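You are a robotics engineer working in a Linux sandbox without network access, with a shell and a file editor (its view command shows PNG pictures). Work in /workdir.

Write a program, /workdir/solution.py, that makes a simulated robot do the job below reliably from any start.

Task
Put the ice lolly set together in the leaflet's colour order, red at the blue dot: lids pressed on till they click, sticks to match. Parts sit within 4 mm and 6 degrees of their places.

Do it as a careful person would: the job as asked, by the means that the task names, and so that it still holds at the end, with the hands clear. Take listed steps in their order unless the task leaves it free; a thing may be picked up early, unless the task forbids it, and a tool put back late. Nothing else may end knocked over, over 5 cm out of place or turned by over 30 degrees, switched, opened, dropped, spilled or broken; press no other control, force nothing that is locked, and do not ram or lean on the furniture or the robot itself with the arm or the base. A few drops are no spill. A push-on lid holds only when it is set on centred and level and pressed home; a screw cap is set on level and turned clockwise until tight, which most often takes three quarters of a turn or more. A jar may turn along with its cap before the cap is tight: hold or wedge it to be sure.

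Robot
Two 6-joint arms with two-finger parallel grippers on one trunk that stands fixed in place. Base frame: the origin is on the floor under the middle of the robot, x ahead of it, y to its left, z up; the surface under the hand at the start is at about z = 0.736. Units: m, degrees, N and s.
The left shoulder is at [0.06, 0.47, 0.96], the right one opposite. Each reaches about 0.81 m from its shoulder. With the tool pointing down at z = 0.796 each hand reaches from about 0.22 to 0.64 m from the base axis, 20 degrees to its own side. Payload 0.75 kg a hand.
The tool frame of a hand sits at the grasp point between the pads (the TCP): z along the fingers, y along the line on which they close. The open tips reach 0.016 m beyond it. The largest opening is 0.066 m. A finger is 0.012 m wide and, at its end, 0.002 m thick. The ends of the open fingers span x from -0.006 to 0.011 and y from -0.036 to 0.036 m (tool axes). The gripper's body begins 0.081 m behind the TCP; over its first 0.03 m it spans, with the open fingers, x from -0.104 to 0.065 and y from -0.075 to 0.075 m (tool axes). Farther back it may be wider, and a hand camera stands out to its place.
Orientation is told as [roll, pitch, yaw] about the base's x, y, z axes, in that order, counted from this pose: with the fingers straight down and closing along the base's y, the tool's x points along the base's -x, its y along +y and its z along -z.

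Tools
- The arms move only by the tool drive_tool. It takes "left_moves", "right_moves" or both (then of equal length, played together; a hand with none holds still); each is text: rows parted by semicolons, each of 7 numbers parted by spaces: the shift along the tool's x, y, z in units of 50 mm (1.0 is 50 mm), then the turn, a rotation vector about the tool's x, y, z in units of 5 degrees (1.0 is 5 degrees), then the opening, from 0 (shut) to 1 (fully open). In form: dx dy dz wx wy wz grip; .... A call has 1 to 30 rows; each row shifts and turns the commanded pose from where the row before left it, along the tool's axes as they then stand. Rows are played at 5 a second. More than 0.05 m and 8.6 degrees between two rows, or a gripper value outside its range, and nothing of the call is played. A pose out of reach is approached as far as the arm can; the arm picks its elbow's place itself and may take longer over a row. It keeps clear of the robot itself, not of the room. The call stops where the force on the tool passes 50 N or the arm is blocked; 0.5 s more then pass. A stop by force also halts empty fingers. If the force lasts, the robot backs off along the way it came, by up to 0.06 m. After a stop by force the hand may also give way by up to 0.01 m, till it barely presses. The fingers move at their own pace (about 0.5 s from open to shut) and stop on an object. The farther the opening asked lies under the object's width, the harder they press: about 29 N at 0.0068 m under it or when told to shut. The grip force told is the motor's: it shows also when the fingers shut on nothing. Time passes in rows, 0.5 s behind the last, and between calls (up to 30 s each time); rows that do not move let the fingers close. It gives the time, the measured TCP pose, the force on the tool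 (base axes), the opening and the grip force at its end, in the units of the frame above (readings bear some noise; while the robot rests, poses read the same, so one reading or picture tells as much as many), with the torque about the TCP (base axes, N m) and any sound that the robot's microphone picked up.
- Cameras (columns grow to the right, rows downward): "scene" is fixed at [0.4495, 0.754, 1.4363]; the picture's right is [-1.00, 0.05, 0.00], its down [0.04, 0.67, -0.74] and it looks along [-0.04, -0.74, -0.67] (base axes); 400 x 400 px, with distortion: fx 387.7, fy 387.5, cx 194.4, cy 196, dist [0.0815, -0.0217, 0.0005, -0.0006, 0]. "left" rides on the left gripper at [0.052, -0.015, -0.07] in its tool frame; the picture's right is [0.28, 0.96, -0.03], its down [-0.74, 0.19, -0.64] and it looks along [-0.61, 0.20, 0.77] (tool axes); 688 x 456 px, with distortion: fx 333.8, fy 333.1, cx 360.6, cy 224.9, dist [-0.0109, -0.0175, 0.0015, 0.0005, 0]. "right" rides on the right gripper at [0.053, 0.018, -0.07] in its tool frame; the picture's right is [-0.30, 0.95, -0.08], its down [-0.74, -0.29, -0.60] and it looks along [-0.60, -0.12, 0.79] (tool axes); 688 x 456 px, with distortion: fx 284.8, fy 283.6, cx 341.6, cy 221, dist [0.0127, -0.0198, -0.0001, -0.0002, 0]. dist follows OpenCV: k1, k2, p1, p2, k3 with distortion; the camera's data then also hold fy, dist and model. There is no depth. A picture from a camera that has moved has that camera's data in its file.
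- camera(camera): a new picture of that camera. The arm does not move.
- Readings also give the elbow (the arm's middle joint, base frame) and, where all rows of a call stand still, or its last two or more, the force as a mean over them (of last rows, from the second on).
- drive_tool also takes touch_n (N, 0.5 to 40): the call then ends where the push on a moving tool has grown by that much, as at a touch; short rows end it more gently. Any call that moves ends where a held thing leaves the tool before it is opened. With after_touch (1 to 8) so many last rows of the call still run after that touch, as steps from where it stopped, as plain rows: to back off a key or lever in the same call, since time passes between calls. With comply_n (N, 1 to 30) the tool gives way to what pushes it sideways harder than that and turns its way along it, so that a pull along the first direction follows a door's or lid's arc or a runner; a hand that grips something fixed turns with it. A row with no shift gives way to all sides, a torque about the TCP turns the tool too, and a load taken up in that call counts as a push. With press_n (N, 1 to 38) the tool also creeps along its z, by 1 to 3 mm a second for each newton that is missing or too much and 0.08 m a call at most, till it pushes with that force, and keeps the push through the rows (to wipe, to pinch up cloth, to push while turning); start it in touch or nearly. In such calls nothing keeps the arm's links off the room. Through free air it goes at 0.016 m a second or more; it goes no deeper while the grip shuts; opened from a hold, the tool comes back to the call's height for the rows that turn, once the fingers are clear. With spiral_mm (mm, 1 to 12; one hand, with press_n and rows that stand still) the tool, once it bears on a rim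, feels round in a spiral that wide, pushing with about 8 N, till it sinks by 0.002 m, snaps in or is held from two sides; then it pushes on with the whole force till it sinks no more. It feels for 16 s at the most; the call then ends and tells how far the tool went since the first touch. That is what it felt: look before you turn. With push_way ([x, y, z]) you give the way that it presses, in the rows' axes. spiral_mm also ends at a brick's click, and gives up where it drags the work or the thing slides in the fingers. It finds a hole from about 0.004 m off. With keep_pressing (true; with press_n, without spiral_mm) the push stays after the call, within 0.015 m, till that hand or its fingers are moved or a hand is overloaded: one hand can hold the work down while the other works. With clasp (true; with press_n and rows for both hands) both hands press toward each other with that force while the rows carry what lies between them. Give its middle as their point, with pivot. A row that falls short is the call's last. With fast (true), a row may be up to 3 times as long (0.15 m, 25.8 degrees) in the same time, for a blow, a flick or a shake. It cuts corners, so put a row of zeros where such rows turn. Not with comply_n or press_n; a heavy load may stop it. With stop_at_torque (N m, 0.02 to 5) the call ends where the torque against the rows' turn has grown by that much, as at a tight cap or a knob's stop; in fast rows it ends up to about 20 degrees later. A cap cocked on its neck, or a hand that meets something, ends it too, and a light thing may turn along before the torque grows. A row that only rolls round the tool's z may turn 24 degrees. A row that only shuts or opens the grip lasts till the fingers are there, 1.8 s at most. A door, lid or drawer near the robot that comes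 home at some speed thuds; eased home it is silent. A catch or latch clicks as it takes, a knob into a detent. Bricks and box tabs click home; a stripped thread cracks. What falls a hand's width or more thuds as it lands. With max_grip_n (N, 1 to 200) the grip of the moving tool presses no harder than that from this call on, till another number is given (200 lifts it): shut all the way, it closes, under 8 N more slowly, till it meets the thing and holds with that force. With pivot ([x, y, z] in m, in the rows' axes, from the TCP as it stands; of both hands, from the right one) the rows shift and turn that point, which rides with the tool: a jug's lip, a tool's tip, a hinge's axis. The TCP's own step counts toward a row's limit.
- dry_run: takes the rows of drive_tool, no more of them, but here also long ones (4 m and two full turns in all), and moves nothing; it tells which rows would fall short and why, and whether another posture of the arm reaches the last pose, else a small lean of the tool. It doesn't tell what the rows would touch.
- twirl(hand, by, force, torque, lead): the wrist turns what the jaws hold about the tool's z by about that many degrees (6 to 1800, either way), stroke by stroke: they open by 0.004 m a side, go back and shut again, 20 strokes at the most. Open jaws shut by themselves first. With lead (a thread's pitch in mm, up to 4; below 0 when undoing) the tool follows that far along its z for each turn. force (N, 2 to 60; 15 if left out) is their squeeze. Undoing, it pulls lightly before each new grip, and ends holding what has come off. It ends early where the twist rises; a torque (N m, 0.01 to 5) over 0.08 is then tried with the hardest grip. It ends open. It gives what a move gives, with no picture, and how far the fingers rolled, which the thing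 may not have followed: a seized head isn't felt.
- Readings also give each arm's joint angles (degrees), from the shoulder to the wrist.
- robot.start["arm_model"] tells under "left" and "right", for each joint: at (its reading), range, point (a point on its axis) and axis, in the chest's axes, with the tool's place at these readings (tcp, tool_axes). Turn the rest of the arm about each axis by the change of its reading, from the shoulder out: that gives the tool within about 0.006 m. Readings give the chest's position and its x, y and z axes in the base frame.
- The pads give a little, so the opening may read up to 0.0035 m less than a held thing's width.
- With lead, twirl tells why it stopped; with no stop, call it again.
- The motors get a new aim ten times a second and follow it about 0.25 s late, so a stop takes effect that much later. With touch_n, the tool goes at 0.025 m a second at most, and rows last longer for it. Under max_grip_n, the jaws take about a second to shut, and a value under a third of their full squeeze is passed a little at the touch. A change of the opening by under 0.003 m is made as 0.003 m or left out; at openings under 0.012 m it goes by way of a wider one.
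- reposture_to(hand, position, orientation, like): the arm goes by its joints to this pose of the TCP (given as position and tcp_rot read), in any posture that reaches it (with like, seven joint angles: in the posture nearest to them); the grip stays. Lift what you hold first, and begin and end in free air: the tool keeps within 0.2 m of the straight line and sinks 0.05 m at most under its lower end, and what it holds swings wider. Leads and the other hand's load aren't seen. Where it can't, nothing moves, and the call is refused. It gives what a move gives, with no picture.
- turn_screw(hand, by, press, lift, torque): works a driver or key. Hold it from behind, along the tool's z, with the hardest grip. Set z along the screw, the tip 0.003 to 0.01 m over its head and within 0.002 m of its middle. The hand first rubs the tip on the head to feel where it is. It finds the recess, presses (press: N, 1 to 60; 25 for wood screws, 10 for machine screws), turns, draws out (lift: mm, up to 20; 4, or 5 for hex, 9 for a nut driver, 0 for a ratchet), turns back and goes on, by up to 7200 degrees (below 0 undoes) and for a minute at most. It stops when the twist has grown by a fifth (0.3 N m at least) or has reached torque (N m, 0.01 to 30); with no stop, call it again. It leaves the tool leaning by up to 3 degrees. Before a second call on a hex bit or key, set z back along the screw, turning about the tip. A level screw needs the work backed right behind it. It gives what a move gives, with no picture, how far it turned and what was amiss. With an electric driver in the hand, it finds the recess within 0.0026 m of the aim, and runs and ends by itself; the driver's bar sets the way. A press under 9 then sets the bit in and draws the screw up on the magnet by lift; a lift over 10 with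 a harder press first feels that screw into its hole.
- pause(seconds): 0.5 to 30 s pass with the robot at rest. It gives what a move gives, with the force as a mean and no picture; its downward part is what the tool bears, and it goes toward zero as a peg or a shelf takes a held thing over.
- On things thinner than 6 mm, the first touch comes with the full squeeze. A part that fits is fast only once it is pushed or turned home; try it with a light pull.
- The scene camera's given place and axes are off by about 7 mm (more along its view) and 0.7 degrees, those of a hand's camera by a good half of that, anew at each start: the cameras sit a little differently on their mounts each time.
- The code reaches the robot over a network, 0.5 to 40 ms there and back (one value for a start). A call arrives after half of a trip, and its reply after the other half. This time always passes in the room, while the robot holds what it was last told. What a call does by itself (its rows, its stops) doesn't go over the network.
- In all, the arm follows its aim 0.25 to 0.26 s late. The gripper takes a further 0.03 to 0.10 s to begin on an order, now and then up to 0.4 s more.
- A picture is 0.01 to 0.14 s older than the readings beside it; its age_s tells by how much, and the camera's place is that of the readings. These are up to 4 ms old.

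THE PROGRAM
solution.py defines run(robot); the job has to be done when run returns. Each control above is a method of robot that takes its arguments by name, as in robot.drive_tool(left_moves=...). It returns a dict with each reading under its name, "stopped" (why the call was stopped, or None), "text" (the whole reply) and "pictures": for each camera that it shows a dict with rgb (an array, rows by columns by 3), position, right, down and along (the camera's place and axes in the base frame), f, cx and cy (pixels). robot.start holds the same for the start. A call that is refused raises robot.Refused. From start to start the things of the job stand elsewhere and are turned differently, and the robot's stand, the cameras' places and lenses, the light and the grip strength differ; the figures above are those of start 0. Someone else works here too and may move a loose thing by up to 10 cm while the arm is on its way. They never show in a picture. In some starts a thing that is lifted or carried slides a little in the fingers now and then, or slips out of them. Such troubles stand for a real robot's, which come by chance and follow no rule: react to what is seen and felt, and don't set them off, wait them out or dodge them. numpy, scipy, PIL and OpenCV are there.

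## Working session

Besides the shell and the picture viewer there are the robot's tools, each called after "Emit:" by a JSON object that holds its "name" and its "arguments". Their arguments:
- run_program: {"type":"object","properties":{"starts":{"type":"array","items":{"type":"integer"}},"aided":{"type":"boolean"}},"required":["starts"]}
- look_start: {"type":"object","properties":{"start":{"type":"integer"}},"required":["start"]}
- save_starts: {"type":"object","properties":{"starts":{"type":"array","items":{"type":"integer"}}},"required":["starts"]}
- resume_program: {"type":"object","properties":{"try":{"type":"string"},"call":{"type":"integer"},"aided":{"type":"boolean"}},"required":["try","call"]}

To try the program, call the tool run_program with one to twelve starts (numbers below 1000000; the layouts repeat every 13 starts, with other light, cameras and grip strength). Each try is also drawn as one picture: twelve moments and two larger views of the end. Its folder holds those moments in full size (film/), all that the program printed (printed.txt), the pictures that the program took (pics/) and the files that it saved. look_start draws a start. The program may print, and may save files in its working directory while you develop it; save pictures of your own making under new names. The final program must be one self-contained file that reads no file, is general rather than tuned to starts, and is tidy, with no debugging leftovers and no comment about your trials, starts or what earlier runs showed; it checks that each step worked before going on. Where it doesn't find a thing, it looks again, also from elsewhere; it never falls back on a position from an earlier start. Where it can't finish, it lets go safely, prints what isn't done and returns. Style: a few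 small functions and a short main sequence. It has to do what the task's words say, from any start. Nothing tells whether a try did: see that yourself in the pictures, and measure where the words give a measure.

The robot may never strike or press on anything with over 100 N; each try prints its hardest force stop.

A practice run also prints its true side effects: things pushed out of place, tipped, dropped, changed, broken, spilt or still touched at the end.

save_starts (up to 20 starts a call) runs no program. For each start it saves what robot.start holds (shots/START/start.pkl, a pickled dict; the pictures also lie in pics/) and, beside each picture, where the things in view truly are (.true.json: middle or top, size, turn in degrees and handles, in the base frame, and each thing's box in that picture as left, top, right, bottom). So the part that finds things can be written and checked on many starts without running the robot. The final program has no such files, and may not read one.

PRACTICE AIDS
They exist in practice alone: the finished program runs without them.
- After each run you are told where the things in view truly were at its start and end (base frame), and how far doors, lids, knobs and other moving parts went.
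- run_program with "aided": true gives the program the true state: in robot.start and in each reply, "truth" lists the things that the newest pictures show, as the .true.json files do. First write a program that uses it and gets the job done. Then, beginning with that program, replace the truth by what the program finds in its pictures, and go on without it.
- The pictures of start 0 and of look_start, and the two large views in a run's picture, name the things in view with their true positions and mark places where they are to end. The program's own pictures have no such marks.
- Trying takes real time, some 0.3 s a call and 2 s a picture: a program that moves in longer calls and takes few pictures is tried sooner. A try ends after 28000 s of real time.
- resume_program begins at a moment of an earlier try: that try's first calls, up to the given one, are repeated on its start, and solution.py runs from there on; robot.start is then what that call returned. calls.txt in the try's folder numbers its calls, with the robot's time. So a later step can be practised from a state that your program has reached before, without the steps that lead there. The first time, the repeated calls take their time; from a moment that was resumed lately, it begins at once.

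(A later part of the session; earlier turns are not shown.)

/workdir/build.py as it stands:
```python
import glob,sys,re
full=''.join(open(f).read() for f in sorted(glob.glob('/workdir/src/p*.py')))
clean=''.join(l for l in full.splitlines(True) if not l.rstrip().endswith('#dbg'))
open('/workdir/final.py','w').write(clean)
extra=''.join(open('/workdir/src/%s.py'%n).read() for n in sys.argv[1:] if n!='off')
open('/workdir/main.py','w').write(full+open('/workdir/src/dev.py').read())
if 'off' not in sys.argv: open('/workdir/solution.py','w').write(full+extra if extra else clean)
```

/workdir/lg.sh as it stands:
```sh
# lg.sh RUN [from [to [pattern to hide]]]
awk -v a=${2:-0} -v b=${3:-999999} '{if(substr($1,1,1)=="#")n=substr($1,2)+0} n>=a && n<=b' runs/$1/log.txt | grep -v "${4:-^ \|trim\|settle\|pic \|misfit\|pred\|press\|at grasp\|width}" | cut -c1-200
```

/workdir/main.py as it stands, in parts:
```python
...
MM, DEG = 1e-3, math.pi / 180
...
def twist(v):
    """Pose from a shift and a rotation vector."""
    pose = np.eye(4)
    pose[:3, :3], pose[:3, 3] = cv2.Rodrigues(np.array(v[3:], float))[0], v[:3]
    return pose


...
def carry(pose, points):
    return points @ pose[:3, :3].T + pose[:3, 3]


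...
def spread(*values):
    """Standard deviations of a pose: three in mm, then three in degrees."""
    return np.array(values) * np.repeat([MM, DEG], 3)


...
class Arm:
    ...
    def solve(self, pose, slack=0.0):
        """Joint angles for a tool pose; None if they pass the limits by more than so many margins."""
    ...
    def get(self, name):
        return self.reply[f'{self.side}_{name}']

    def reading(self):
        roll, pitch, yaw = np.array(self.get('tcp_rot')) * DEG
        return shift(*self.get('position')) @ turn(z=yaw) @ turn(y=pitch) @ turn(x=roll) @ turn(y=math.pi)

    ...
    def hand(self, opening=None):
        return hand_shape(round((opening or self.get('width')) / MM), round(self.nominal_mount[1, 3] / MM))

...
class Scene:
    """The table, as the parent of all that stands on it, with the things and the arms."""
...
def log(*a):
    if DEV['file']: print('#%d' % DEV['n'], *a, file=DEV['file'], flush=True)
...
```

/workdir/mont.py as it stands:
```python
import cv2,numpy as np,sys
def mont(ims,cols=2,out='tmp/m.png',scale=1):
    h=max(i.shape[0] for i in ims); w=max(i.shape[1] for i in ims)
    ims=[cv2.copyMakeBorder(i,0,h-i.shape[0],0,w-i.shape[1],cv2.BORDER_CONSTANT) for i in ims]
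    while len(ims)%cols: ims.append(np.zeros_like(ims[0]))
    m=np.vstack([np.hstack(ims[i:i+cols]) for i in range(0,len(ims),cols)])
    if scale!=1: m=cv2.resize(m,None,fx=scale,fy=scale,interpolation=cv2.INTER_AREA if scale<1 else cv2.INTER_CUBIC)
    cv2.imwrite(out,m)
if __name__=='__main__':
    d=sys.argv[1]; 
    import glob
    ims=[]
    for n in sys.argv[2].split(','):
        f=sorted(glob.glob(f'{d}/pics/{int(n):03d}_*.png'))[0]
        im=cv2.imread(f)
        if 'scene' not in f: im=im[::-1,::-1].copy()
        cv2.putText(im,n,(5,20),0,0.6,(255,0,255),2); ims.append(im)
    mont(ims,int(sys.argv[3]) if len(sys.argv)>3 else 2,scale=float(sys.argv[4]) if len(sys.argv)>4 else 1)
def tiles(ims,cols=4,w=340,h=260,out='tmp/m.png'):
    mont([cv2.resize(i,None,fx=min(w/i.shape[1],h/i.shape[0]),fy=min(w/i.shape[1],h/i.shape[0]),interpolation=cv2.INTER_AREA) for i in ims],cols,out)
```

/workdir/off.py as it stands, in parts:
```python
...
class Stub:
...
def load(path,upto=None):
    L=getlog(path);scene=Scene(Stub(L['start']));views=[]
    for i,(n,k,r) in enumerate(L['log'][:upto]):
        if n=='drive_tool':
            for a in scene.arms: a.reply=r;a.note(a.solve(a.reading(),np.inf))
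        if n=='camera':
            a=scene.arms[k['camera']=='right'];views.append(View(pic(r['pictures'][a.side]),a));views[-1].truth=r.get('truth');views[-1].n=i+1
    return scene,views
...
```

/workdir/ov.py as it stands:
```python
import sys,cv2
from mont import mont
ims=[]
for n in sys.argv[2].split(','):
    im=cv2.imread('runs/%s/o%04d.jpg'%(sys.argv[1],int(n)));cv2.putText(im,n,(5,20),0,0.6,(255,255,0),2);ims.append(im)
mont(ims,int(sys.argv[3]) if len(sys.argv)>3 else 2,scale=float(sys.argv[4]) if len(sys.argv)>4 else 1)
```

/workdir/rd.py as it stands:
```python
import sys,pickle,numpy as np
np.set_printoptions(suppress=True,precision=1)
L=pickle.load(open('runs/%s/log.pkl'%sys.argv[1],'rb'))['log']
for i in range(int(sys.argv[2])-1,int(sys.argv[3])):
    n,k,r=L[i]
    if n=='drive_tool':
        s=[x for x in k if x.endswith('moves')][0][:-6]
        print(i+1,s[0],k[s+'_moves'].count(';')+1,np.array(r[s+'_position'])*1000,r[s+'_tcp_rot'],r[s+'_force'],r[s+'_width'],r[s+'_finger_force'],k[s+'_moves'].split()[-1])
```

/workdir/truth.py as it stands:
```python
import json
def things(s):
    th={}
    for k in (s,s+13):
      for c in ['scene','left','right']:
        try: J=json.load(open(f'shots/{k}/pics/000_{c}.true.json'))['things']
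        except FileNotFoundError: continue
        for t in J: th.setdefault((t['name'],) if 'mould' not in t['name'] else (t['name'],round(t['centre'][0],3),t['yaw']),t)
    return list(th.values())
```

View /workdir/tmp/m.png

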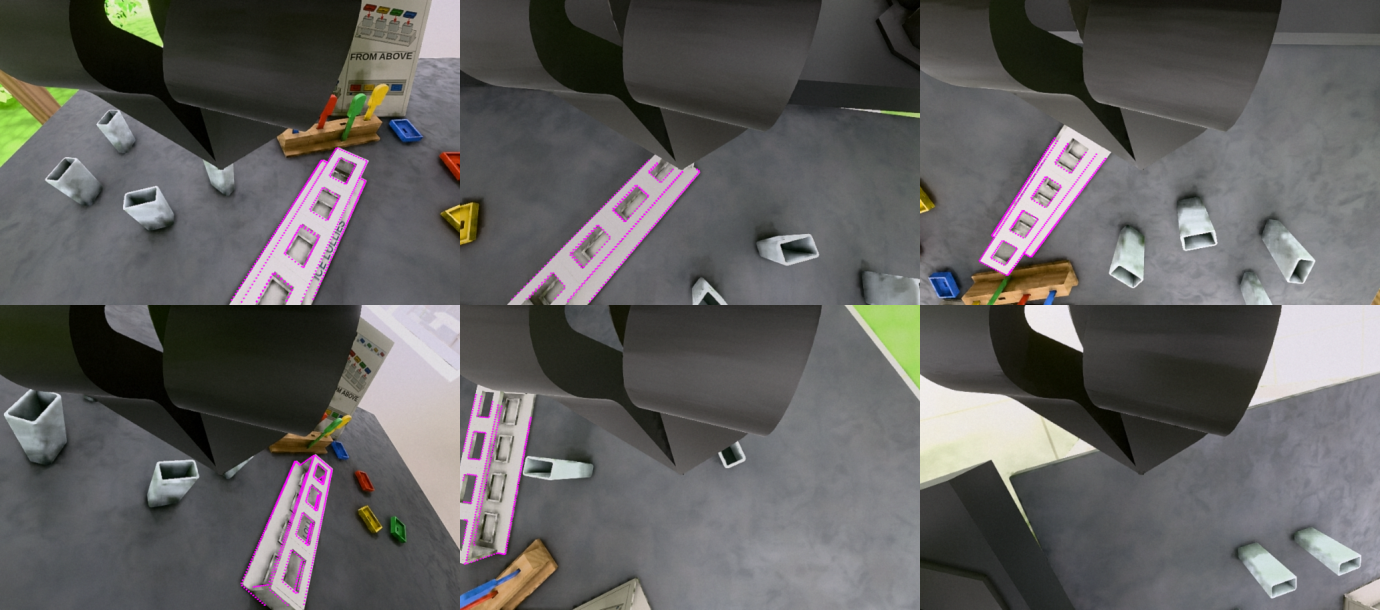

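```bash
cd /workdir && sh lg.sh 020_start165 325 384 'trim\|settle\|pic \|misfit' | cut -c1-140;  sh lg.sh 020_start165 440 643 'trim\|settle\|pic \|misfit' | cut -c1-140
```

```text
#326  observer at 0.22, cos -0.07
#348  pre [ 0.50 -0.33 -0.51 -0.42 -1.00 -0.03]
#351  PECK 0 -1.3
#354  PECK 0 -1.4
#369  pre [-0.01  0.35  0.45 -0.23 -1.03 -0.68]
#372  PECK 1 -3.5
#373  press 4 [1.0, 0.4, 0.1] [-0.05 -0.83  1.11 -0.11 -0.47 -0.27] [0.4427, 0.0835, 0.8592]
#374  press 8 [-2.1, -2.0, 4.0] [-0.13 -0.25  1.41 -0.25 -0.18 -0.22] [0.443, 0.0835, 0.8586]
#375  press 12 [4.2, 6.5, 9.2] [-0.19  0.36  1.54 -0.70  0.26 -0.09] [0.443, 0.0838, 0.8579]
#376  press 16 [3.1, 4.6, 13.7] [-0.26  1.00  1.76 -1.00  0.55 -0.09] [0.443, 0.0839, 0.8577]
#377  press 20 [-1.3, 1.1, 15.5] [-0.27  1.40  2.54 -1.23  0.12 -0.15] [0.4427, 0.0836, 0.8576]
#378  press 24 [-1.1, 2.0, 16.8] [-0.36  1.98  2.76 -1.40  0.28 -0.21] [0.4423, 0.0833, 0.8564]
#383  JUDGE green lid [ 0.09 -0.00  1.51 -0.13 -1.15 -0.37] False
#383 CHECKPOINT cpu 89 [111.52 137.00] [586.41 246.00]
#383 MOVE yellow lid rs+20 0
#449  at grasp [ 0.16 -1.08 -0.35 -0.11  0.05  0.26]
#450  width 0.0343 0.03486606792481258
#452  in hand [-0.33 -0.12 -0.44 -0.21 -0.03 -0.12]
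#456  observer at 0.27, cos -0.16
#471  pre [-1.95  2.66 -0.25  0.58 -0.09 -0.49]
#474  PECK 0 0.1
#490  pre [-0.13  0.48  1.87  0.30 -0.50  0.32]
#493  PECK 1 0.0
#496   nudged white mould
#511  pre [-0.53 -0.34  1.50  0.08 -0.34  0.32]
#514  PECK 2 0.4
#539  pre [ 1.54 -0.36  0.22 -0.83 -0.62  0.52]
#542  PECK 3 0.2
#584  pre [-0.17  0.06  2.16 -0.45  0.12  0.44]
#587  PECK 4 0.4
#604  pre [-1.14  1.38  2.75  0.32  0.32 -0.46]
#607  PECK 5 0.3
#626  pre [-0.02 -1.33  0.18 -0.55 -0.41 -0.01]
#629  PECK 6 -1.6
#632  PECK 6 -3.2
#633  press 4 [1.9, 1.3, 2.0] [ 0.03 -0.46  1.37 -0.13 -0.45  0.05] [0.4397, -0.0568, 0.8544]
#634  press 8 [4.6, 4.1, 6.2] [ 0.05  0.04  1.49 -0.23 -0.16  0.09] [0.44, -0.0567, 0.8538]
#635  press 12 [0.9, 0.4, 6.8] [ 0.06  0.47  1.79 -0.30 -0.28  0.09] [0.4398, -0.057, 0.8535]
#636  press 16 [3.6, 3.9, 11.0] [ 0.02  0.98  1.93 -0.32 -0.07  0.05] [0.4398, -0.0569, 0.853]
#637  press 20 [1.5, 1.8, 15.5] [-0.03  1.29  2.06 -0.24 -0.02 -0.03] [0.4392, -0.0575, 0.8506]
#638  press 24 [5.8, 5.9, 16.5] [ 0.05  1.81  1.82 -0.35  0.43  0.22] [0.4392, -0.0586, 0.8484]
#643  JUDGE red lid [-0.04 -0.06  1.18 -0.66 -0.02  0.44] False
#643 CHECKPOINT cpu 112 [168.70 219.00] [860.02 424.00]
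#643 TAMP rs+4
```

```bash
cd /workdir && sh lg.sh 020_start165 515 604 'pic ' | cut -c1-110 | head -75; sh lg.sh 020_start165 1016 1096 'pic ' | cut -c1-110 | awk 'NR<14 || NR>40'; python3 rd.py 020_start165 1090 1096
```

```text
#517  misfit [-0.86  0.13  6.51  0.17 -0.44  0.75] True
#517    settle [-0.13 -0.87  0.46] [-0.21 -0.43  0.74  0.00 -0.00  0.00]
#520  misfit [-1.27  0.71  5.76  0.12 -0.02  0.89] True
#520    trim [-0.59 -1.47 -5.79] 0.64
#521    trim [ 0.47 -1.49 -5.86] 1.46
#522    trim [-0.01 -1.81 -3.26] 1.39
#523    trim [ 0.79 -1.04 -1.66] 1.30
#524    trim [ 0.27 -0.24 -1.66] 0.53
#525    trim [-1.69 -1.86 -1.34] 2.22
#526    trim [-0.15 -0.36 -1.17] 0.17
#528  misfit [-0.26  0.81  0.95 -0.42 -0.32  0.65] True
#528    trim [-0.69 -0.56 -0.96] 0.68
#529    trim [-0.27 -0.11 -0.98] 0.12
#531  misfit [ 0.58 -0.06  0.92 -0.54 -0.48  0.56] True
#531    trim [ 0.18  0.28 -0.92] 0.53
#532    trim [ 0.08  0.28 -1.12] 0.52
#533    trim [ 0.18  0.27 -0.93] 0.53
#534    trim [-1.07 -0.70 -1.03] 1.05
#535    trim [ 0.20  0.70 -0.87] 0.91
#536    trim [-0.47 -0.33 -1.19] 0.32
#538  misfit [ 0.08  0.73  0.85 -0.47 -0.28  0.49] True
#538    trim [-0.61 -0.23 -0.86] 0.48
#539    trim [ 0.49  1.22 -0.20] 1.35
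#539  pre [ 1.54 -0.36  0.22 -0.83 -0.62  0.52]
#542  misfit [ 1.45 -0.14  0.16 -0.71 -0.69  0.44] True
#542  PECK 3 0.2
#545  misfit [ 1.03  0.45  4.22 -0.58 -0.43  0.44] True
#545    settle [-0.45  0.98  2.80] [ 0.16 -0.78  0.94 -0.00 -0.91  0.00]
#546    settle [-0.80  0.58  2.22] [ 0.15 -0.23 -0.00 -0.00  0.00  0.00]
#549  misfit [ 0.16  1.02  5.12 -0.04  0.30  0.53] True
#549    trim [-1.66  0.22 -5.11] 1.35
#550    trim [-0.57 -1.40 -5.22] 0.63
#551    trim [-0.20 -1.29 -4.55] 0.75
#552    trim [ 0.71 -0.44 -1.64] 0.97
#553    trim [-0.23 -1.24 -2.03] 0.92
#554    trim [-0.39 -1.17 -2.01] 0.86
#555    trim [-0.88 -0.12 -1.71] 0.63
#556    trim [-0.14  0.63 -0.81] 0.76
#557    trim [-0.49  0.51 -1.83] 0.83
#558    trim [-0.49  0.51 -1.83] 0.83
#559    trim [-0.49  0.51 -1.83] 0.83
#560    trim [-0.49  0.51 -1.83] 0.83
#561    trim [-1.75 -1.04 -3.02] 1.41
#562    trim [-1.02 -0.55 -2.64] 0.64
#564  misfit [-0.47  0.43  2.52 -0.25  0.12  0.47] True
#564    trim [-1.07 -0.47 -2.54] 0.69
#565    trim [-1.07 -0.47 -2.54] 0.69
#566    trim [-0.98 -0.57 -2.54] 0.61
#567    trim [-0.98 -0.57 -2.54] 0.61
#568    trim [ 0.17  0.64 -2.55] 1.19
#569    trim [ 0.36 -0.51 -2.55] 0.75
#570    trim [ 0.02 -0.83 -2.87] 0.59
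#571    trim [-0.08 -0.93 -2.87] 0.59
#572    trim [-0.08 -0.93 -2.87] 0.59
#573    trim [-0.08 -0.93 -2.87] 0.59
#574    trim [-0.08 -0.93 -2.87] 0.59
#576  misfit [-0.91 -0.82  2.74 -0.36  0.02  0.45] True
#576    trim [ 0.18 -0.92 -2.76] 0.77
#577    trim [ 0.27 -0.92 -2.47] 0.84
#578    trim [-0.98 -2.08 -2.57] 1.78
#579    trim [-0.67 -0.88 -2.49] 0.56
#580    trim [-0.78 -0.58 -2.50] 0.44
#582  misfit [-0.38  0.29  2.46 -0.35  0.13  0.43] True
#582    trim [-0.93 -0.39 -2.47] 0.55
#583    trim [-0.93 -0.39 -2.47] 0.55
#584    trim [-0.70 -0.18 -2.16] 0.40
#584  pre [-0.17  0.06  2.16 -0.45  0.12  0.44]
#587  misfit [ 0.49 -0.43  0.40 -0.50 -0.25  0.39] True
#587  PECK 4 0.4
#590  misfit [ 1.03 -0.83  2.84 -0.51 -0.35  0.37] True
#590    settle [0.82 0.96 4.18] [ 0.06 -0.52  0.19 -0.00 -0.00  0.00]
#591    settle [1.13 1.31 3.77] [ 0.06 -0.50  0.24 -0.00 -0.00  0.00]
#592    settle [-1.95 -1.84 -1.43] [ 0.07 -0.31  0.85 -0.00 -0.00  0.00]
#593    settle [ 0.06  0.19 -1.47] [ 0.06  0.02  0.25 -0.00 -0.00  0.00]
#596  misfit [ 1.13 -1.02  8.20 -0.21 -0.16 -0.04] True
#1016 CHECKPOINT cpu 209 [235.13 319.00] [1390.22  697.00]
#1016 MOVE green stick le+52 0
#1019    settle [-2.05  0.97  0.75] [-0.15 -0.52  0.82 -0.00 -0.00 -0.00]
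#1020    settle [-0.40 -0.60  2.29] [ 0.05 -0.57  0.36 -0.00 -0.00 -0.00]
#1022    settle [0.73 0.51 0.41] [-0.02 -0.53  0.77  0.00 -0.84 -0.00]
#1023    settle [0.64 0.70 0.25] [-0.02  0.04 -0.01  0.00  0.00 -0.00]
#1024    settle [-1.09 -0.81 -0.67] [-0.14  0.13 -0.13 -0.00  0.00 -0.00]
#1025    settle [-2.08  1.87 -0.59] [-0.06 -0.08  0.46 -0.00 -0.00  0.00]
#1026    settle [-1.56  1.43  0.66] [ 0.02 -0.13  0.24 -0.00  0.00  0.00]
#1027    settle [-1.04  1.40 -0.21] [ 0.08 -0.07  0.26 -0.00  0.00  0.00]
#1028    settle [-1.03  1.37 -0.28] [ 0.12 -0.04  0.21 -0.00  0.00  0.00]
#1029    settle [ 0.10 -0.74 -0.55] [ 0.13  0.20 -0.35 -0.00  0.00  0.00]
#1029  at grasp [ 0.92 -0.10  0.03 -0.38  0.08 -0.21]
#1072    settle [ 0.90 -1.52  5.31] [-0.00 -0.92  0.32  0.00 -0.00 -0.00]
#1073    settle [ 0.90 -1.74  6.07] [-0.01 -0.98  0.27  0.00 -0.00 -0.00]
#1074    settle [ 1.11 -2.14  5.90] [ 0.00 -0.95  0.19  0.00 -0.00 -0.00]
#1075    settle [ 1.11 -2.25  5.92] [ 0.00 -0.94  0.16  0.00 -0.00 -0.00]
#1076    settle [ 1.32 -3.06  6.51] [-0.02 -0.87 -0.12  0.00  0.00 -0.00]
#1077    settle [ 1.32 -3.06  6.42] [-0.02 -0.86 -0.12  0.00  0.00 -0.00]
#1078    settle [ 1.32 -3.06  6.42] [-0.02 -0.86 -0.12  0.00  0.00 -0.00]
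#1079    settle [ 1.32 -3.06  6.42] [-0.02 -0.86 -0.12  0.00  0.00 -0.00]
#1080    settle [ 1.32 -3.06  6.42] [-0.02 -0.86 -0.12  0.00  0.00 -0.00]
#1081    settle [ 1.32 -3.06  6.42] [-0.02 -0.86 -0.12  0.00  0.00 -0.00]
#1082    settle [ 2.35  9.31 -6.65] [ 0.59 -1.06  3.44  0.00 -3.29 -0.85]
#1083    settle [-0.68  9.11 -2.35] [ 0.20 -1.01  2.90  0.00 -1.70 -0.00]
#1084    settle [-2.50  9.74 -0.31] [ 0.00 -0.90  2.62  0.00 -0.00 -0.00]
#1085    settle [-3.30 11.39 -0.84] [-0.01 -0.92  2.95  0.00 -0.00 -0.00]
#1086    settle [-4.90 11.36 -0.58] [-0.23 -0.94  3.04  0.00 -0.00 -0.00]
#1087    settle [-5.00 11.36 -0.57] [-0.24 -0.95  3.05  0.00 -0.00 -0.00]
#1088    settle [-5.00 11.36 -0.57] [-0.24 -0.95  3.05  0.00 -0.00 -0.00]
#1089    settle [-5.00 11.36 -0.57] [-0.24 -0.95  3.05  0.00 -0.00 -0.00]
#1090    settle [-5.00 11.36 -0.57] [-0.24 -0.95  3.05  0.00 -0.00 -0.00]
#1091    settle [-5.00 11.36 -0.57] [-0.24 -0.95  3.05  0.00 -0.00 -0.00]
#1092    settle [-5.00 11.36 -0.57] [-0.24 -0.95  3.05  0.00 -0.00 -0.00]
#1093    settle [-5.00 11.36 -0.57] [-0.24 -0.95  3.05  0.00 -0.00 -0.00]
#1094  at grasp [-7.91  5.18 -8.06  0.14 -1.50 -0.57]
#1095  width 0.0 0.02339890989045191
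#1096 TROUBLE the fingers missed the green stick
1090 l 1 [261.9 124.4 759.8] [4.9, 40.9, -87.5] [0.8, -1.4, -0.6] 0.0415 0.0 0.62726
1091 l 1 [261.9 124.4 759.8] [4.9, 40.9, -87.5] [0.8, -2.2, -1.9] 0.0415 0.1 0.62726
1092 l 1 [261.9 124.4 759.8] [4.9, 40.9, -87.5] [0.0, -1.2, -1.1] 0.0415 0.1 0.62726
1093 l 1 [261.9 124.4 759.8] [4.9, 40.9, -87.5] [0.5, -1.2, -1.6] 0.0415 0.1 0.62726
1094 l 1 [261.9 124.4 759.8] [4.9, 40.9, -87.5] [1.3, -0.6, -1.7] 0.0415 0.0 0.62726
1095 l 3 [261.9 124.  759. ] [4.9, 40.6, -87.6] [2.8, -5.0, -2.0] 0.0 22.2 0.00000
1096 l 3 [261.7 124.8 759.6] [4.7, 40.9, -87.8] [0.0, 0.3, -1.9] 0.0415 0.0 0.62726
```

```bash
cd /workdir && cat > t30.py <<'E'
from off import *
import collections
std=('left_','right_','chest','t:','stops so','left joints allow','right joints allow','heard')
C=collections.Counter()
for d in sorted(glob.glob('runs/0[12][0679]_*')):
    if not os.path.exists(d+'/log.pkl') or d<'runs/016': continue
    L=pickle.load(open(d+'/log.pkl','rb'));scene=Scene(Stub(L['start']));cmd={a.side:a.reading() for a in scene.arms};D=[];t=0;odd=[]
    for i,(n,k,r) in enumerate(L['log']):
        if n!='drive_tool': t=r.get('t',t);continue
        s=[x for x in k if x.endswith('moves')]
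        if not s: continue
        s=s[0][:-6];a=scene.arms[s=='right'];a.reply=r;rows=k[s+'_moves'].split(';')
        for row in rows: cmd[s]=cmd[s]@twist(np.array(row.split()[:6],float)*spread(50,50,50,5,5,5))
        e=(a.solve(cmd[s],np.inf)-a.solve(a.reading(),np.inf))/DEG
        for l in r['text'].split('\n'):
            if l.strip() and not l.startswith(std) and 'force on' not in l: odd.append((i+1,l[:150]))
        if r['stopped'] or abs(e).max()>12: cmd[s]=a.reading();odd.append((i+1,'resync',bool(r['stopped'])))
        elif len(rows)>8: D.append(np.r_[i+1,e])
        if '165' in d and 1003<i<1066 and s=='left' and len(rows)>3: print(i+1,len(rows),round(r['t']-t,1),e,r['left_position'],r['left_force'])
        t=r['t']
    D=np.array(D);print(d[5:],abs(D[:,1:]).max(0),D[abs(D[:,1:]).max(1)>3.3,0][:6],odd[:4])
E
python3 t30.py
```

```text
016_start105 [0.97 1.77 2.34 1.70 1.01 1.27] [] []
016_start107 [1.20 1.83 2.08 1.58 1.31 1.52] [] []
016_start110 [1.11 3.41 7.87 2.24 3.57 2.48] [457.00] []
017_start117 [0.77 2.28 2.36 1.50 1.03 1.29] [] []
017_start119 [1.28 1.96 2.34 1.99 1.63 2.39] [] []
017_start121 [1.24 1.64 1.76 1.53 1.29 1.24] [] []
017_start122 [0.98 2.97 3.15 1.75 1.74 0.99] [] []
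017_start124 [1.22 2.02 1.92 1.77 1.17 1.42] [] []
017_start125 [1.31 1.73 3.08 1.46 1.81 1.81] [] []
017_start126 [0.76 3.27 3.28 1.43 1.69 1.26] [] []
017_start127 [1.53 2.48 2.30 1.67 1.28 1.65] [] []
017_start128 [1.15 1.91 2.39 1.49 1.49 1.83] [] []Traceback (most recent call last):
  File "/workdir/t30.py", line 21, in <module>
    D=np.array(D);print(d[5:],abs(D[:,1:]).max(0),D[abs(D[:,1:]).max(1)>3.3,0][:6],odd[:4])
                                  ~^^^^^^
IndexError: too many indices for array: array is 1-dimensional, but 2 were indexed
```

```bash
cd /workdir && sed -i "s/or d<'runs\/016'/or d<'runs\/019'/" t30.py && python3 t30.py; python3 - <<'E'
import pickle
L=pickle.load(open('/workdir/runs/020_start165/log.pkl','rb'))['log'];print(L[1032][2]['text'],L[1032][2].keys())
E
```

```text
019_start132 [4.45 4.89 2.86 2.51 1.57 1.67] [742.00 749.00] [(731, 'resync', True), (743, 'resync', True), (750, 'resync', True), (824, 'resync', True)]
019_start134 [0.60 2.25 2.24 1.41 1.53 1.30] [] []
019_start138 [0.91 2.08 1.92 2.21 1.21 2.20] [] []
019_start141 [1.29 1.79 1.60 1.66 1.14 1.43] [] []
019_start142 [0.87 1.91 1.45 1.25 1.17 1.42] [] []
019_start145 [0.71 2.65 4.93 2.60 2.42 2.49] [307.00] []
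019_start147 [0.68 1.91 1.88 1.40 1.08 1.69] [] []
019_start151 [0.79 2.05 1.65 1.77 1.13 1.66] [] []
020_start156 [2.15 2.17 2.64 2.08 1.48 2.95] [] []
020_start157 [1.60 2.01 2.16 1.84 1.27 2.17] [] []
020_start158 [1.48 1.93 3.83 2.20 1.98 2.52] [902.00] []
020_start159 [ 6.18  3.02 10.59  5.51  7.77  5.49] [ 724.00  904.00 1156.00] [(908, 'resync', False), (1053, 'resync', True), (1152, "right hand out of reach, approached as far as the arm can: row 1 (row 1: the arm can't take that pose from this posture; short by 0.0 m and 4.0 degree"), (1166, 'resync', False)]
020_start161 [0.82 2.60 4.29 1.57 1.50 1.47] [583.00] []
020_start162 [1.82 2.46 2.86 2.98 1.29 2.10] [] []
020_start163 [0.85 1.96 1.44 1.57 1.07 1.24] [] []
1006 6 1.7 [ 0.11 -1.85 -0.06  0.31 -0.11  0.13] [0.5404, 0.1541, 0.8014] [3.0, -2.1, -2.2]
1008 29 28.4 [-0.18  0.39  0.04 -0.10  0.40  0.19] [0.2599, 0.1453, 0.7984] [-0.4, 1.0, 2.0]
1015 6 1.7 [ 0.03 -1.09 -0.41 -0.21  0.47  0.22] [0.255, 0.149, 0.8061] [0.0, -0.4, -2.7]
1017 8 3.5 [-0.12  0.28 -0.37  0.15  0.55  0.16] [0.2576, 0.1052, 0.7943] [-2.7, 4.8, 1.1]
1021 5 1.5 [ 0.20 -1.93  1.14 -0.12 -0.74 -0.02] [0.255, 0.1199, 0.7764] [2.2, -5.8, -2.8]
1024 5 1.5 [-0.02  0.05  0.68  0.10 -0.25 -0.09] [0.2572, 0.1361, 0.7589] [-0.5, -1.6, 0.5]
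1031 6 0.7 [-0.21 -5.95  1.48 -0.13  4.42  1.43] [0.2556, 0.1368, 0.7624] [1.4, -2.4, -2.9]
1033 30 1.0 [   4.87  -30.89   10.21   42.82  -28.13 -108.55] [0.255, 0.1377, 0.7634] [0.0, -0.9, -1.6]
1035 5 0.7 [ 0.00 -4.22  1.77 -0.10  2.29  0.89] [0.255, 0.1377, 0.7634] [0.3, 0.1, -1.5]
1036 5 0.8 [-0.00 -4.22  1.77 -0.10  2.29  0.89] [0.255, 0.1377, 0.7634] [0.0, -0.3, -1.2]
1037 5 0.7 [-0.00 -4.22  1.77 -0.10  2.29  0.89] [0.255, 0.1377, 0.7634] [0.5, 0.2, -1.9]
1038 5 0.8 [-0.00 -4.22  1.77 -0.10  2.29  0.89] [0.255, 0.1377, 0.7634] [0.2, -0.5, -2.5]
1054 6 1.8 [-0.18 -2.47  1.24 -0.19  2.23  0.86] [0.2574, 0.1088, 0.7911] [-2.3, 4.3, 0.7]
020_start165 [2.40 4.55 5.45 1.67 3.63 2.86] [1104.00 1111.00 1126.00 1161.00 1164.00 1166.00] [(1026, "left hand out of reach, approached as far as the arm can: row 1 (row 1: the arm would meet the robot's body; short by 0.004 m and 1.0 degrees)"), (1031, "left hand out of reach, approached as far as the arm can: row 1 (row 1: the arm would meet the robot's body; short by 0.004 m and 0.0 degrees)"), (1033, "left hand out of reach, approached as far as the arm can: row 1 (row 1: the arm would meet the robot's body; short by 0.005 m and 1.0 degrees)"), (1033, 'resync', False)]
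t: 1376.5
left_position: [0.255, 0.1377, 0.7634]
left_tcp_rot: [3.8, 37.9, -88.4]
left_force: [0.0, -0.9, -1.6]
left_ft_torque: [-0.1, -0.04, -0.05]
left_width: 0.0224
left_finger_force: 28.1
left_joint angles: [67.9, 48.2, 0.0, 82.3, -16.2, 84.7, -15.3]
left_elbow: [0.1591, 0.2259, 1.1149]
left hand out of reach, approached as far as the arm can: row 1 (row 1: the arm would meet the robot's body; short by 0.005 m and 1.0 degrees)
right_position: [0.5617, -0.0772, 0.9532]
right_tcp_rot: [-28.3, 8.7, 110.5]
right_force: [2.9, 4.6, -1.0]
right_ft_torque: [0.04, 0.04, -0.02]
right_width: 0.0
right_finger_force: 20.9
right_joint angles: [43.6, 46.1, 0.0, 43.5, -19.5, 67.9, -65.4]
right_elbow: [0.246, -0.2919, 1.125]
left joints allow a turn about the tool's z of: [0.0, 0.0]
chest position: [-0.0, -0.0001, 0.9598]
chest axes: [[1.0, 0.0, 0.0], [0.0, 1.0, 0.0], [0.0, 0.0, 1.0]] dict_keys(['stopped', 'text', 't', 'left_position', 'left_tcp_rot', 'left_force', 'left_ft_torque', 'left_width', 'left_finger_force', 'left_joint angles', 'left_elbow', 'left hand out of reach, approached as far as the arm can', 'right_position', 'right_tcp_rot', 'right_force', 'right_ft_torque', 'right_width', 'right_finger_force', 'right_joint angles', 'right_elbow', "left joints allow a turn about the tool's z of", 'chest position', 'chest axes', 'pictures'])
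```

```bash
cd /workdir && cat > t31.py <<'E'
from off import *
P=[]
for d in sorted(glob.glob('runs/0[12][0679]_*')):
    if not os.path.exists(d+'/log.pkl') or d<'runs/016': continue
    L=pickle.load(open(d+'/log.pkl','rb'));scene=Scene(Stub(L['start']))
    for i,(n,k,r) in enumerate(L['log']):
        s=[x for x in k if x.endswith('moves')]
        if not s: continue
        a=scene.arms[s[0][0]=='r'];a.reply=r;c=carry(a.reading(),a.hand().corners);m=c[c[:,0].argmin()]
        if 'body' in r['text']: print(d,i+1,m*1000,a.hand().corners[c[:,0].argmin()]*1000)
        else: P.append(m)
P=np.array(P)*1000
for z in range(780,1200,40):
    Q=P[(P[:,2]>=z)&(P[:,2]<z+40)]
    if len(Q): print(z,Q[Q[:,0].argmin()])
E
python3 t31.py
```

```text
runs/020_start165 1026 [177.96  94.05 856.09] [  30.00  -74.00 -106.00]
runs/020_start165 1031 [175.57  97.18 860.57] [  30.00  -74.00 -106.00]
runs/020_start165 1033 [175.24  97.17 861.42] [  30.00  -74.00 -106.00]
runs/020_start165 1035 [175.24  97.17 861.42] [  30.00  -74.00 -106.00]
runs/020_start165 1036 [175.24  97.17 861.42] [  30.00  -74.00 -106.00]
runs/020_start165 1037 [175.24  97.17 861.42] [  30.00  -74.00 -106.00]
runs/020_start165 1038 [175.24  97.17 861.42] [  30.00  -74.00 -106.00]
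runs/020_start165 1082 [174.66  77.82 859.38] [  30.00  -74.00 -106.00]
780 [174.11 107.68 812.78]
820 [172.60 -73.43 859.80]
860 [173.58  68.22 893.25]
900 [ 49.18  -6.81 928.28]
940 [ 73.26 -79.23 978.89]
980 [ -1.18  71.58 995.33]
1020 [ -12.41   63.20 1033.29]
1060 [   0.09  242.23 1069.10]
1100 [   0.94   -2.72 1112.03]
1140 [  71.07 -279.17 1141.67]
1180 [  62.30   -2.78 1184.26]
```

View /workdir/runs/020_start162/film.png

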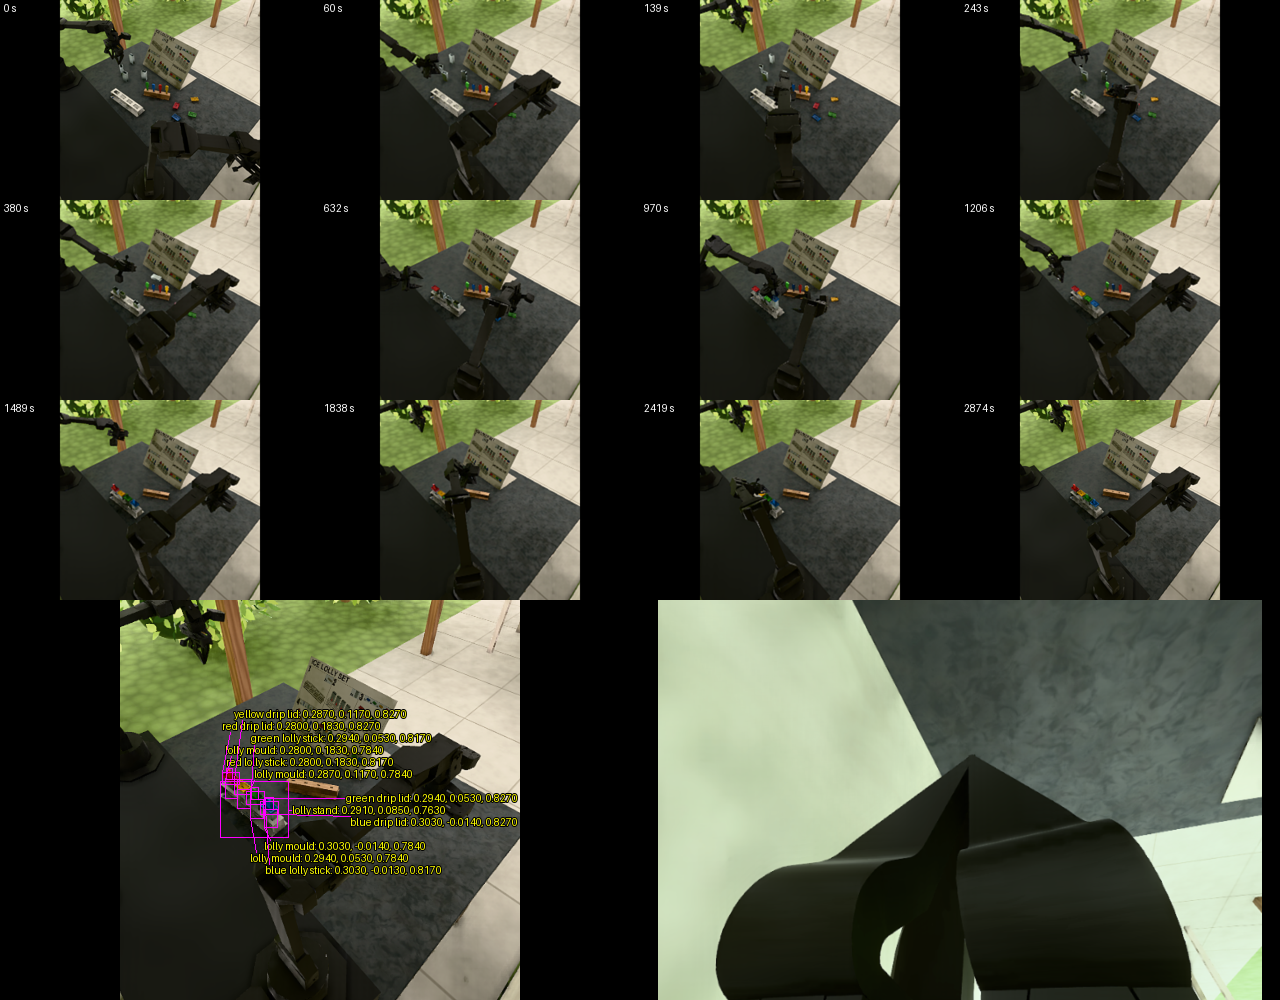

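```bash
cd /workdir && sh lg.sh 020_start162 761 798 'xxx' | cut -c1-200; sh lg.sh 020_start161 463 506 'xxx' | cut -c1-150; ls runs/020_start162/o07[6-9]*; python3 ov.py 020_start162 $(ls runs/020_start162/o07[6-9]* | sed 's/.*o0//;s/.jpg//' | tr '\n' ',' | sed 's/,$//')
```

```text
#761  found yellow stick on yellow lid [290.85 108.92 813.47] [0.08 0.06 1.00] 0.73
#761  JUDGE yellow stick [-1.03  0.55 -2.84  2.73 -4.03 -1.73] False
#761 MOVE yellow stick ls+4 0
#766   pic 766 l stand:0.98/0/217 stand:0.96/0/226 mould:- mould:- lid:0.90/1/231 lid:0.90/1/231 stick:- stick:-
#766    settle [ 3.33  2.49 -0.18] [ 0.79 -0.08  0.17 -0.00 -0.00  0.00]
#767    settle [ 2.94  2.28 -0.13] [ 0.72 -0.09  0.18 -0.00 -0.00  0.00]
#768    settle [1.32 1.08 0.94] [ 0.46 -0.28  0.26 -0.00 -0.00  0.00]
#770   pic 770 l stand:0.97/0/211 stand:0.96/0/217 mould:- mould:- lid:0.90/0/216 lid:0.90/0/210 stick:- stick:-
#770    settle [-2.23 -0.51  0.12] [-0.12 -0.16  0.25 -0.00 -0.00 -0.00]
#771    settle [-1.22 -0.74  1.19] [-0.18 -0.27  0.18 -0.00 -0.00 -0.00]
#772    settle [-2.52  0.45  0.87] [-0.21 -0.62  0.84 -0.00 -0.00 -0.00]
#773    settle [-0.70  0.84  0.99] [ 0.02 -0.43  0.51 -0.00 -0.00  0.00]
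#774    settle [-0.98  1.04 -0.80] [ 0.00 -0.19  0.50 -0.00 -0.00  0.00]
#775    settle [-0.18 -0.28 -0.46] [-0.02 -0.05  0.19 -0.00 -0.00  0.00]
#775  at grasp [ 0.27  0.18 -0.46  0.07  0.19 -0.11]
#776  width 0.0 0.007036597552612987
#777 TROUBLE the fingers missed the yellow stick
#783 CHECKPOINT cpu 186 [185.27 250.00] [1159.63  533.00]
#783 SEARCH yellow stick 0.12
#794  found yellow stick on yellow lid [289.17 119.70 816.54] [-0.10  0.03  0.99] 0.71
#794  JUDGE yellow stick [0.79 0.34 0.60 2.34 4.84 4.19] False
#794 MOVE yellow stick le+12 0
#798   pic 798 l stand:0.80/1/192 stand:0.79/0/193 mould:- mould:- lid:0.99/5/238 lid:0.99/4/237 stick:0.50/19/71 stick:-
#798 TROUBLE the yellow stick is not where it was
#463 CHECKPOINT cpu 156 [102.98 148.00] [706.79 315.00]
#463 MOVE red stick re+52 0
#468   pic 468 r holder:1.00/0/34 holder:1.00/0/34 stick:0.93/1/133 stick:0.89/4/109
#468    settle [2.62 1.41 2.94] [ 0.12  0.83 -1.75 -0.00  0.92 -0.00]
#469    settle [-0.79  0.56 -1.12] [ 0.13  0.16 -0.06 -0.00  0.00 -1.09]
#470    settle [-0.91  0.41 -1.54] [ 0.09  0.02  0.27 -0.00 -0.00  0.00]
#472   pic 472 r holder:0.96/0/28 holder:0.96/0/28 stick:0.96/3/108 stick:0.89/6/103
#472    settle [ 1.95 -1.19  2.34] [-0.01  3.53 -8.17  2.82  6.07 -2.29]
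#473    settle [0.39 1.44 0.69] [ 0.03  0.25 -0.59  0.00  0.00  0.00]
#473 TROUBLE the right arm cannot reach there
#477 CHECKPOINT cpu 157 [104.33 150.00] [725.64 327.00]
#477 MOVE red stick rs+52 0
#481   pic 481 r holder:0.61/1/55 holder:0.59/0/55 stick:0.83/8/81 stick:0.00/6/113
#481    settle [3.10 5.06 6.41] [ -0.31   4.87 -10.76  -1.82   7.42  -2.32]
#482    settle [1.84 1.72 1.87] [-0.03  0.33 -0.61  0.00 -0.00 -1.37]
#483    settle [-1.69  0.57 -0.40] [ 0.01 -0.57  1.48  0.00 -0.00 -0.00]
#485   nudged wood holder
#485   pic 485 r holder:0.77/1/56 holder:0.85/1/55 stick:0.53/1/27 stick:0.01/10/91
#485    settle [-0.90  0.64  0.78] [ 0.13 -1.10  2.17  0.00 -1.33 -0.97]
#486    settle [0.06 0.72 4.73] [ 0.04 -0.81  0.93  0.00 -0.00 -0.00]
#487    settle [1.47 0.82 5.06] [-0.05 -0.14 -0.41  0.00  0.00 -0.00]
#488    settle [0.19 0.69 1.84] [-0.03  0.12 -0.42  0.00  0.00  0.00]
#488 TROUBLE the right arm cannot reach there
#494 CHECKPOINT cpu 158 [105.76 152.00] [745.23 342.00]
#494 MOVE red stick re+52 0
#498   pic 498 r holder:0.93/1/40 holder:0.92/0/39 stick:0.99/2/143 stick:0.92/5/116
#498    settle [ 7.81 -0.43  8.87] [-0.59  1.58 -5.18  2.51  2.97 -0.00]
#499    settle [2.61 0.24 2.76] [-0.02  0.47 -1.14 -0.00  0.00 -0.00]
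#500    settle [1.36 0.41 1.33] [ 0.07  0.44 -0.87 -0.00  0.00 -0.00]
#502   pic 502 r holder:- holder:- stick:0.93/0/107 stick:0.89/4/103
#502    settle [-0.17 -2.09 -0.06] [-0.13 -1.25  2.73 -1.06 -1.71  2.21]
#503    settle [1.37 0.55 3.06] [-0.02  0.26 -1.03  0.00  0.00 -0.00]
#504    settle [-1.63  0.38  0.13] [ 0.14 -0.48  0.95 -0.00 -0.00  0.00]
#505    settle [-1.76  0.99 -1.60] [ 0.17 -0.58  1.59 -0.00 -0.97  1.51]
#506    settle [-1.15  1.57  0.42] [ 0.15 -0.60  1.30 -0.00 -0.00  0.00]
runs/020_start162/o0766.jpg
runs/020_start162/o0770.jpg
runs/020_start162/o0798.jpg
```

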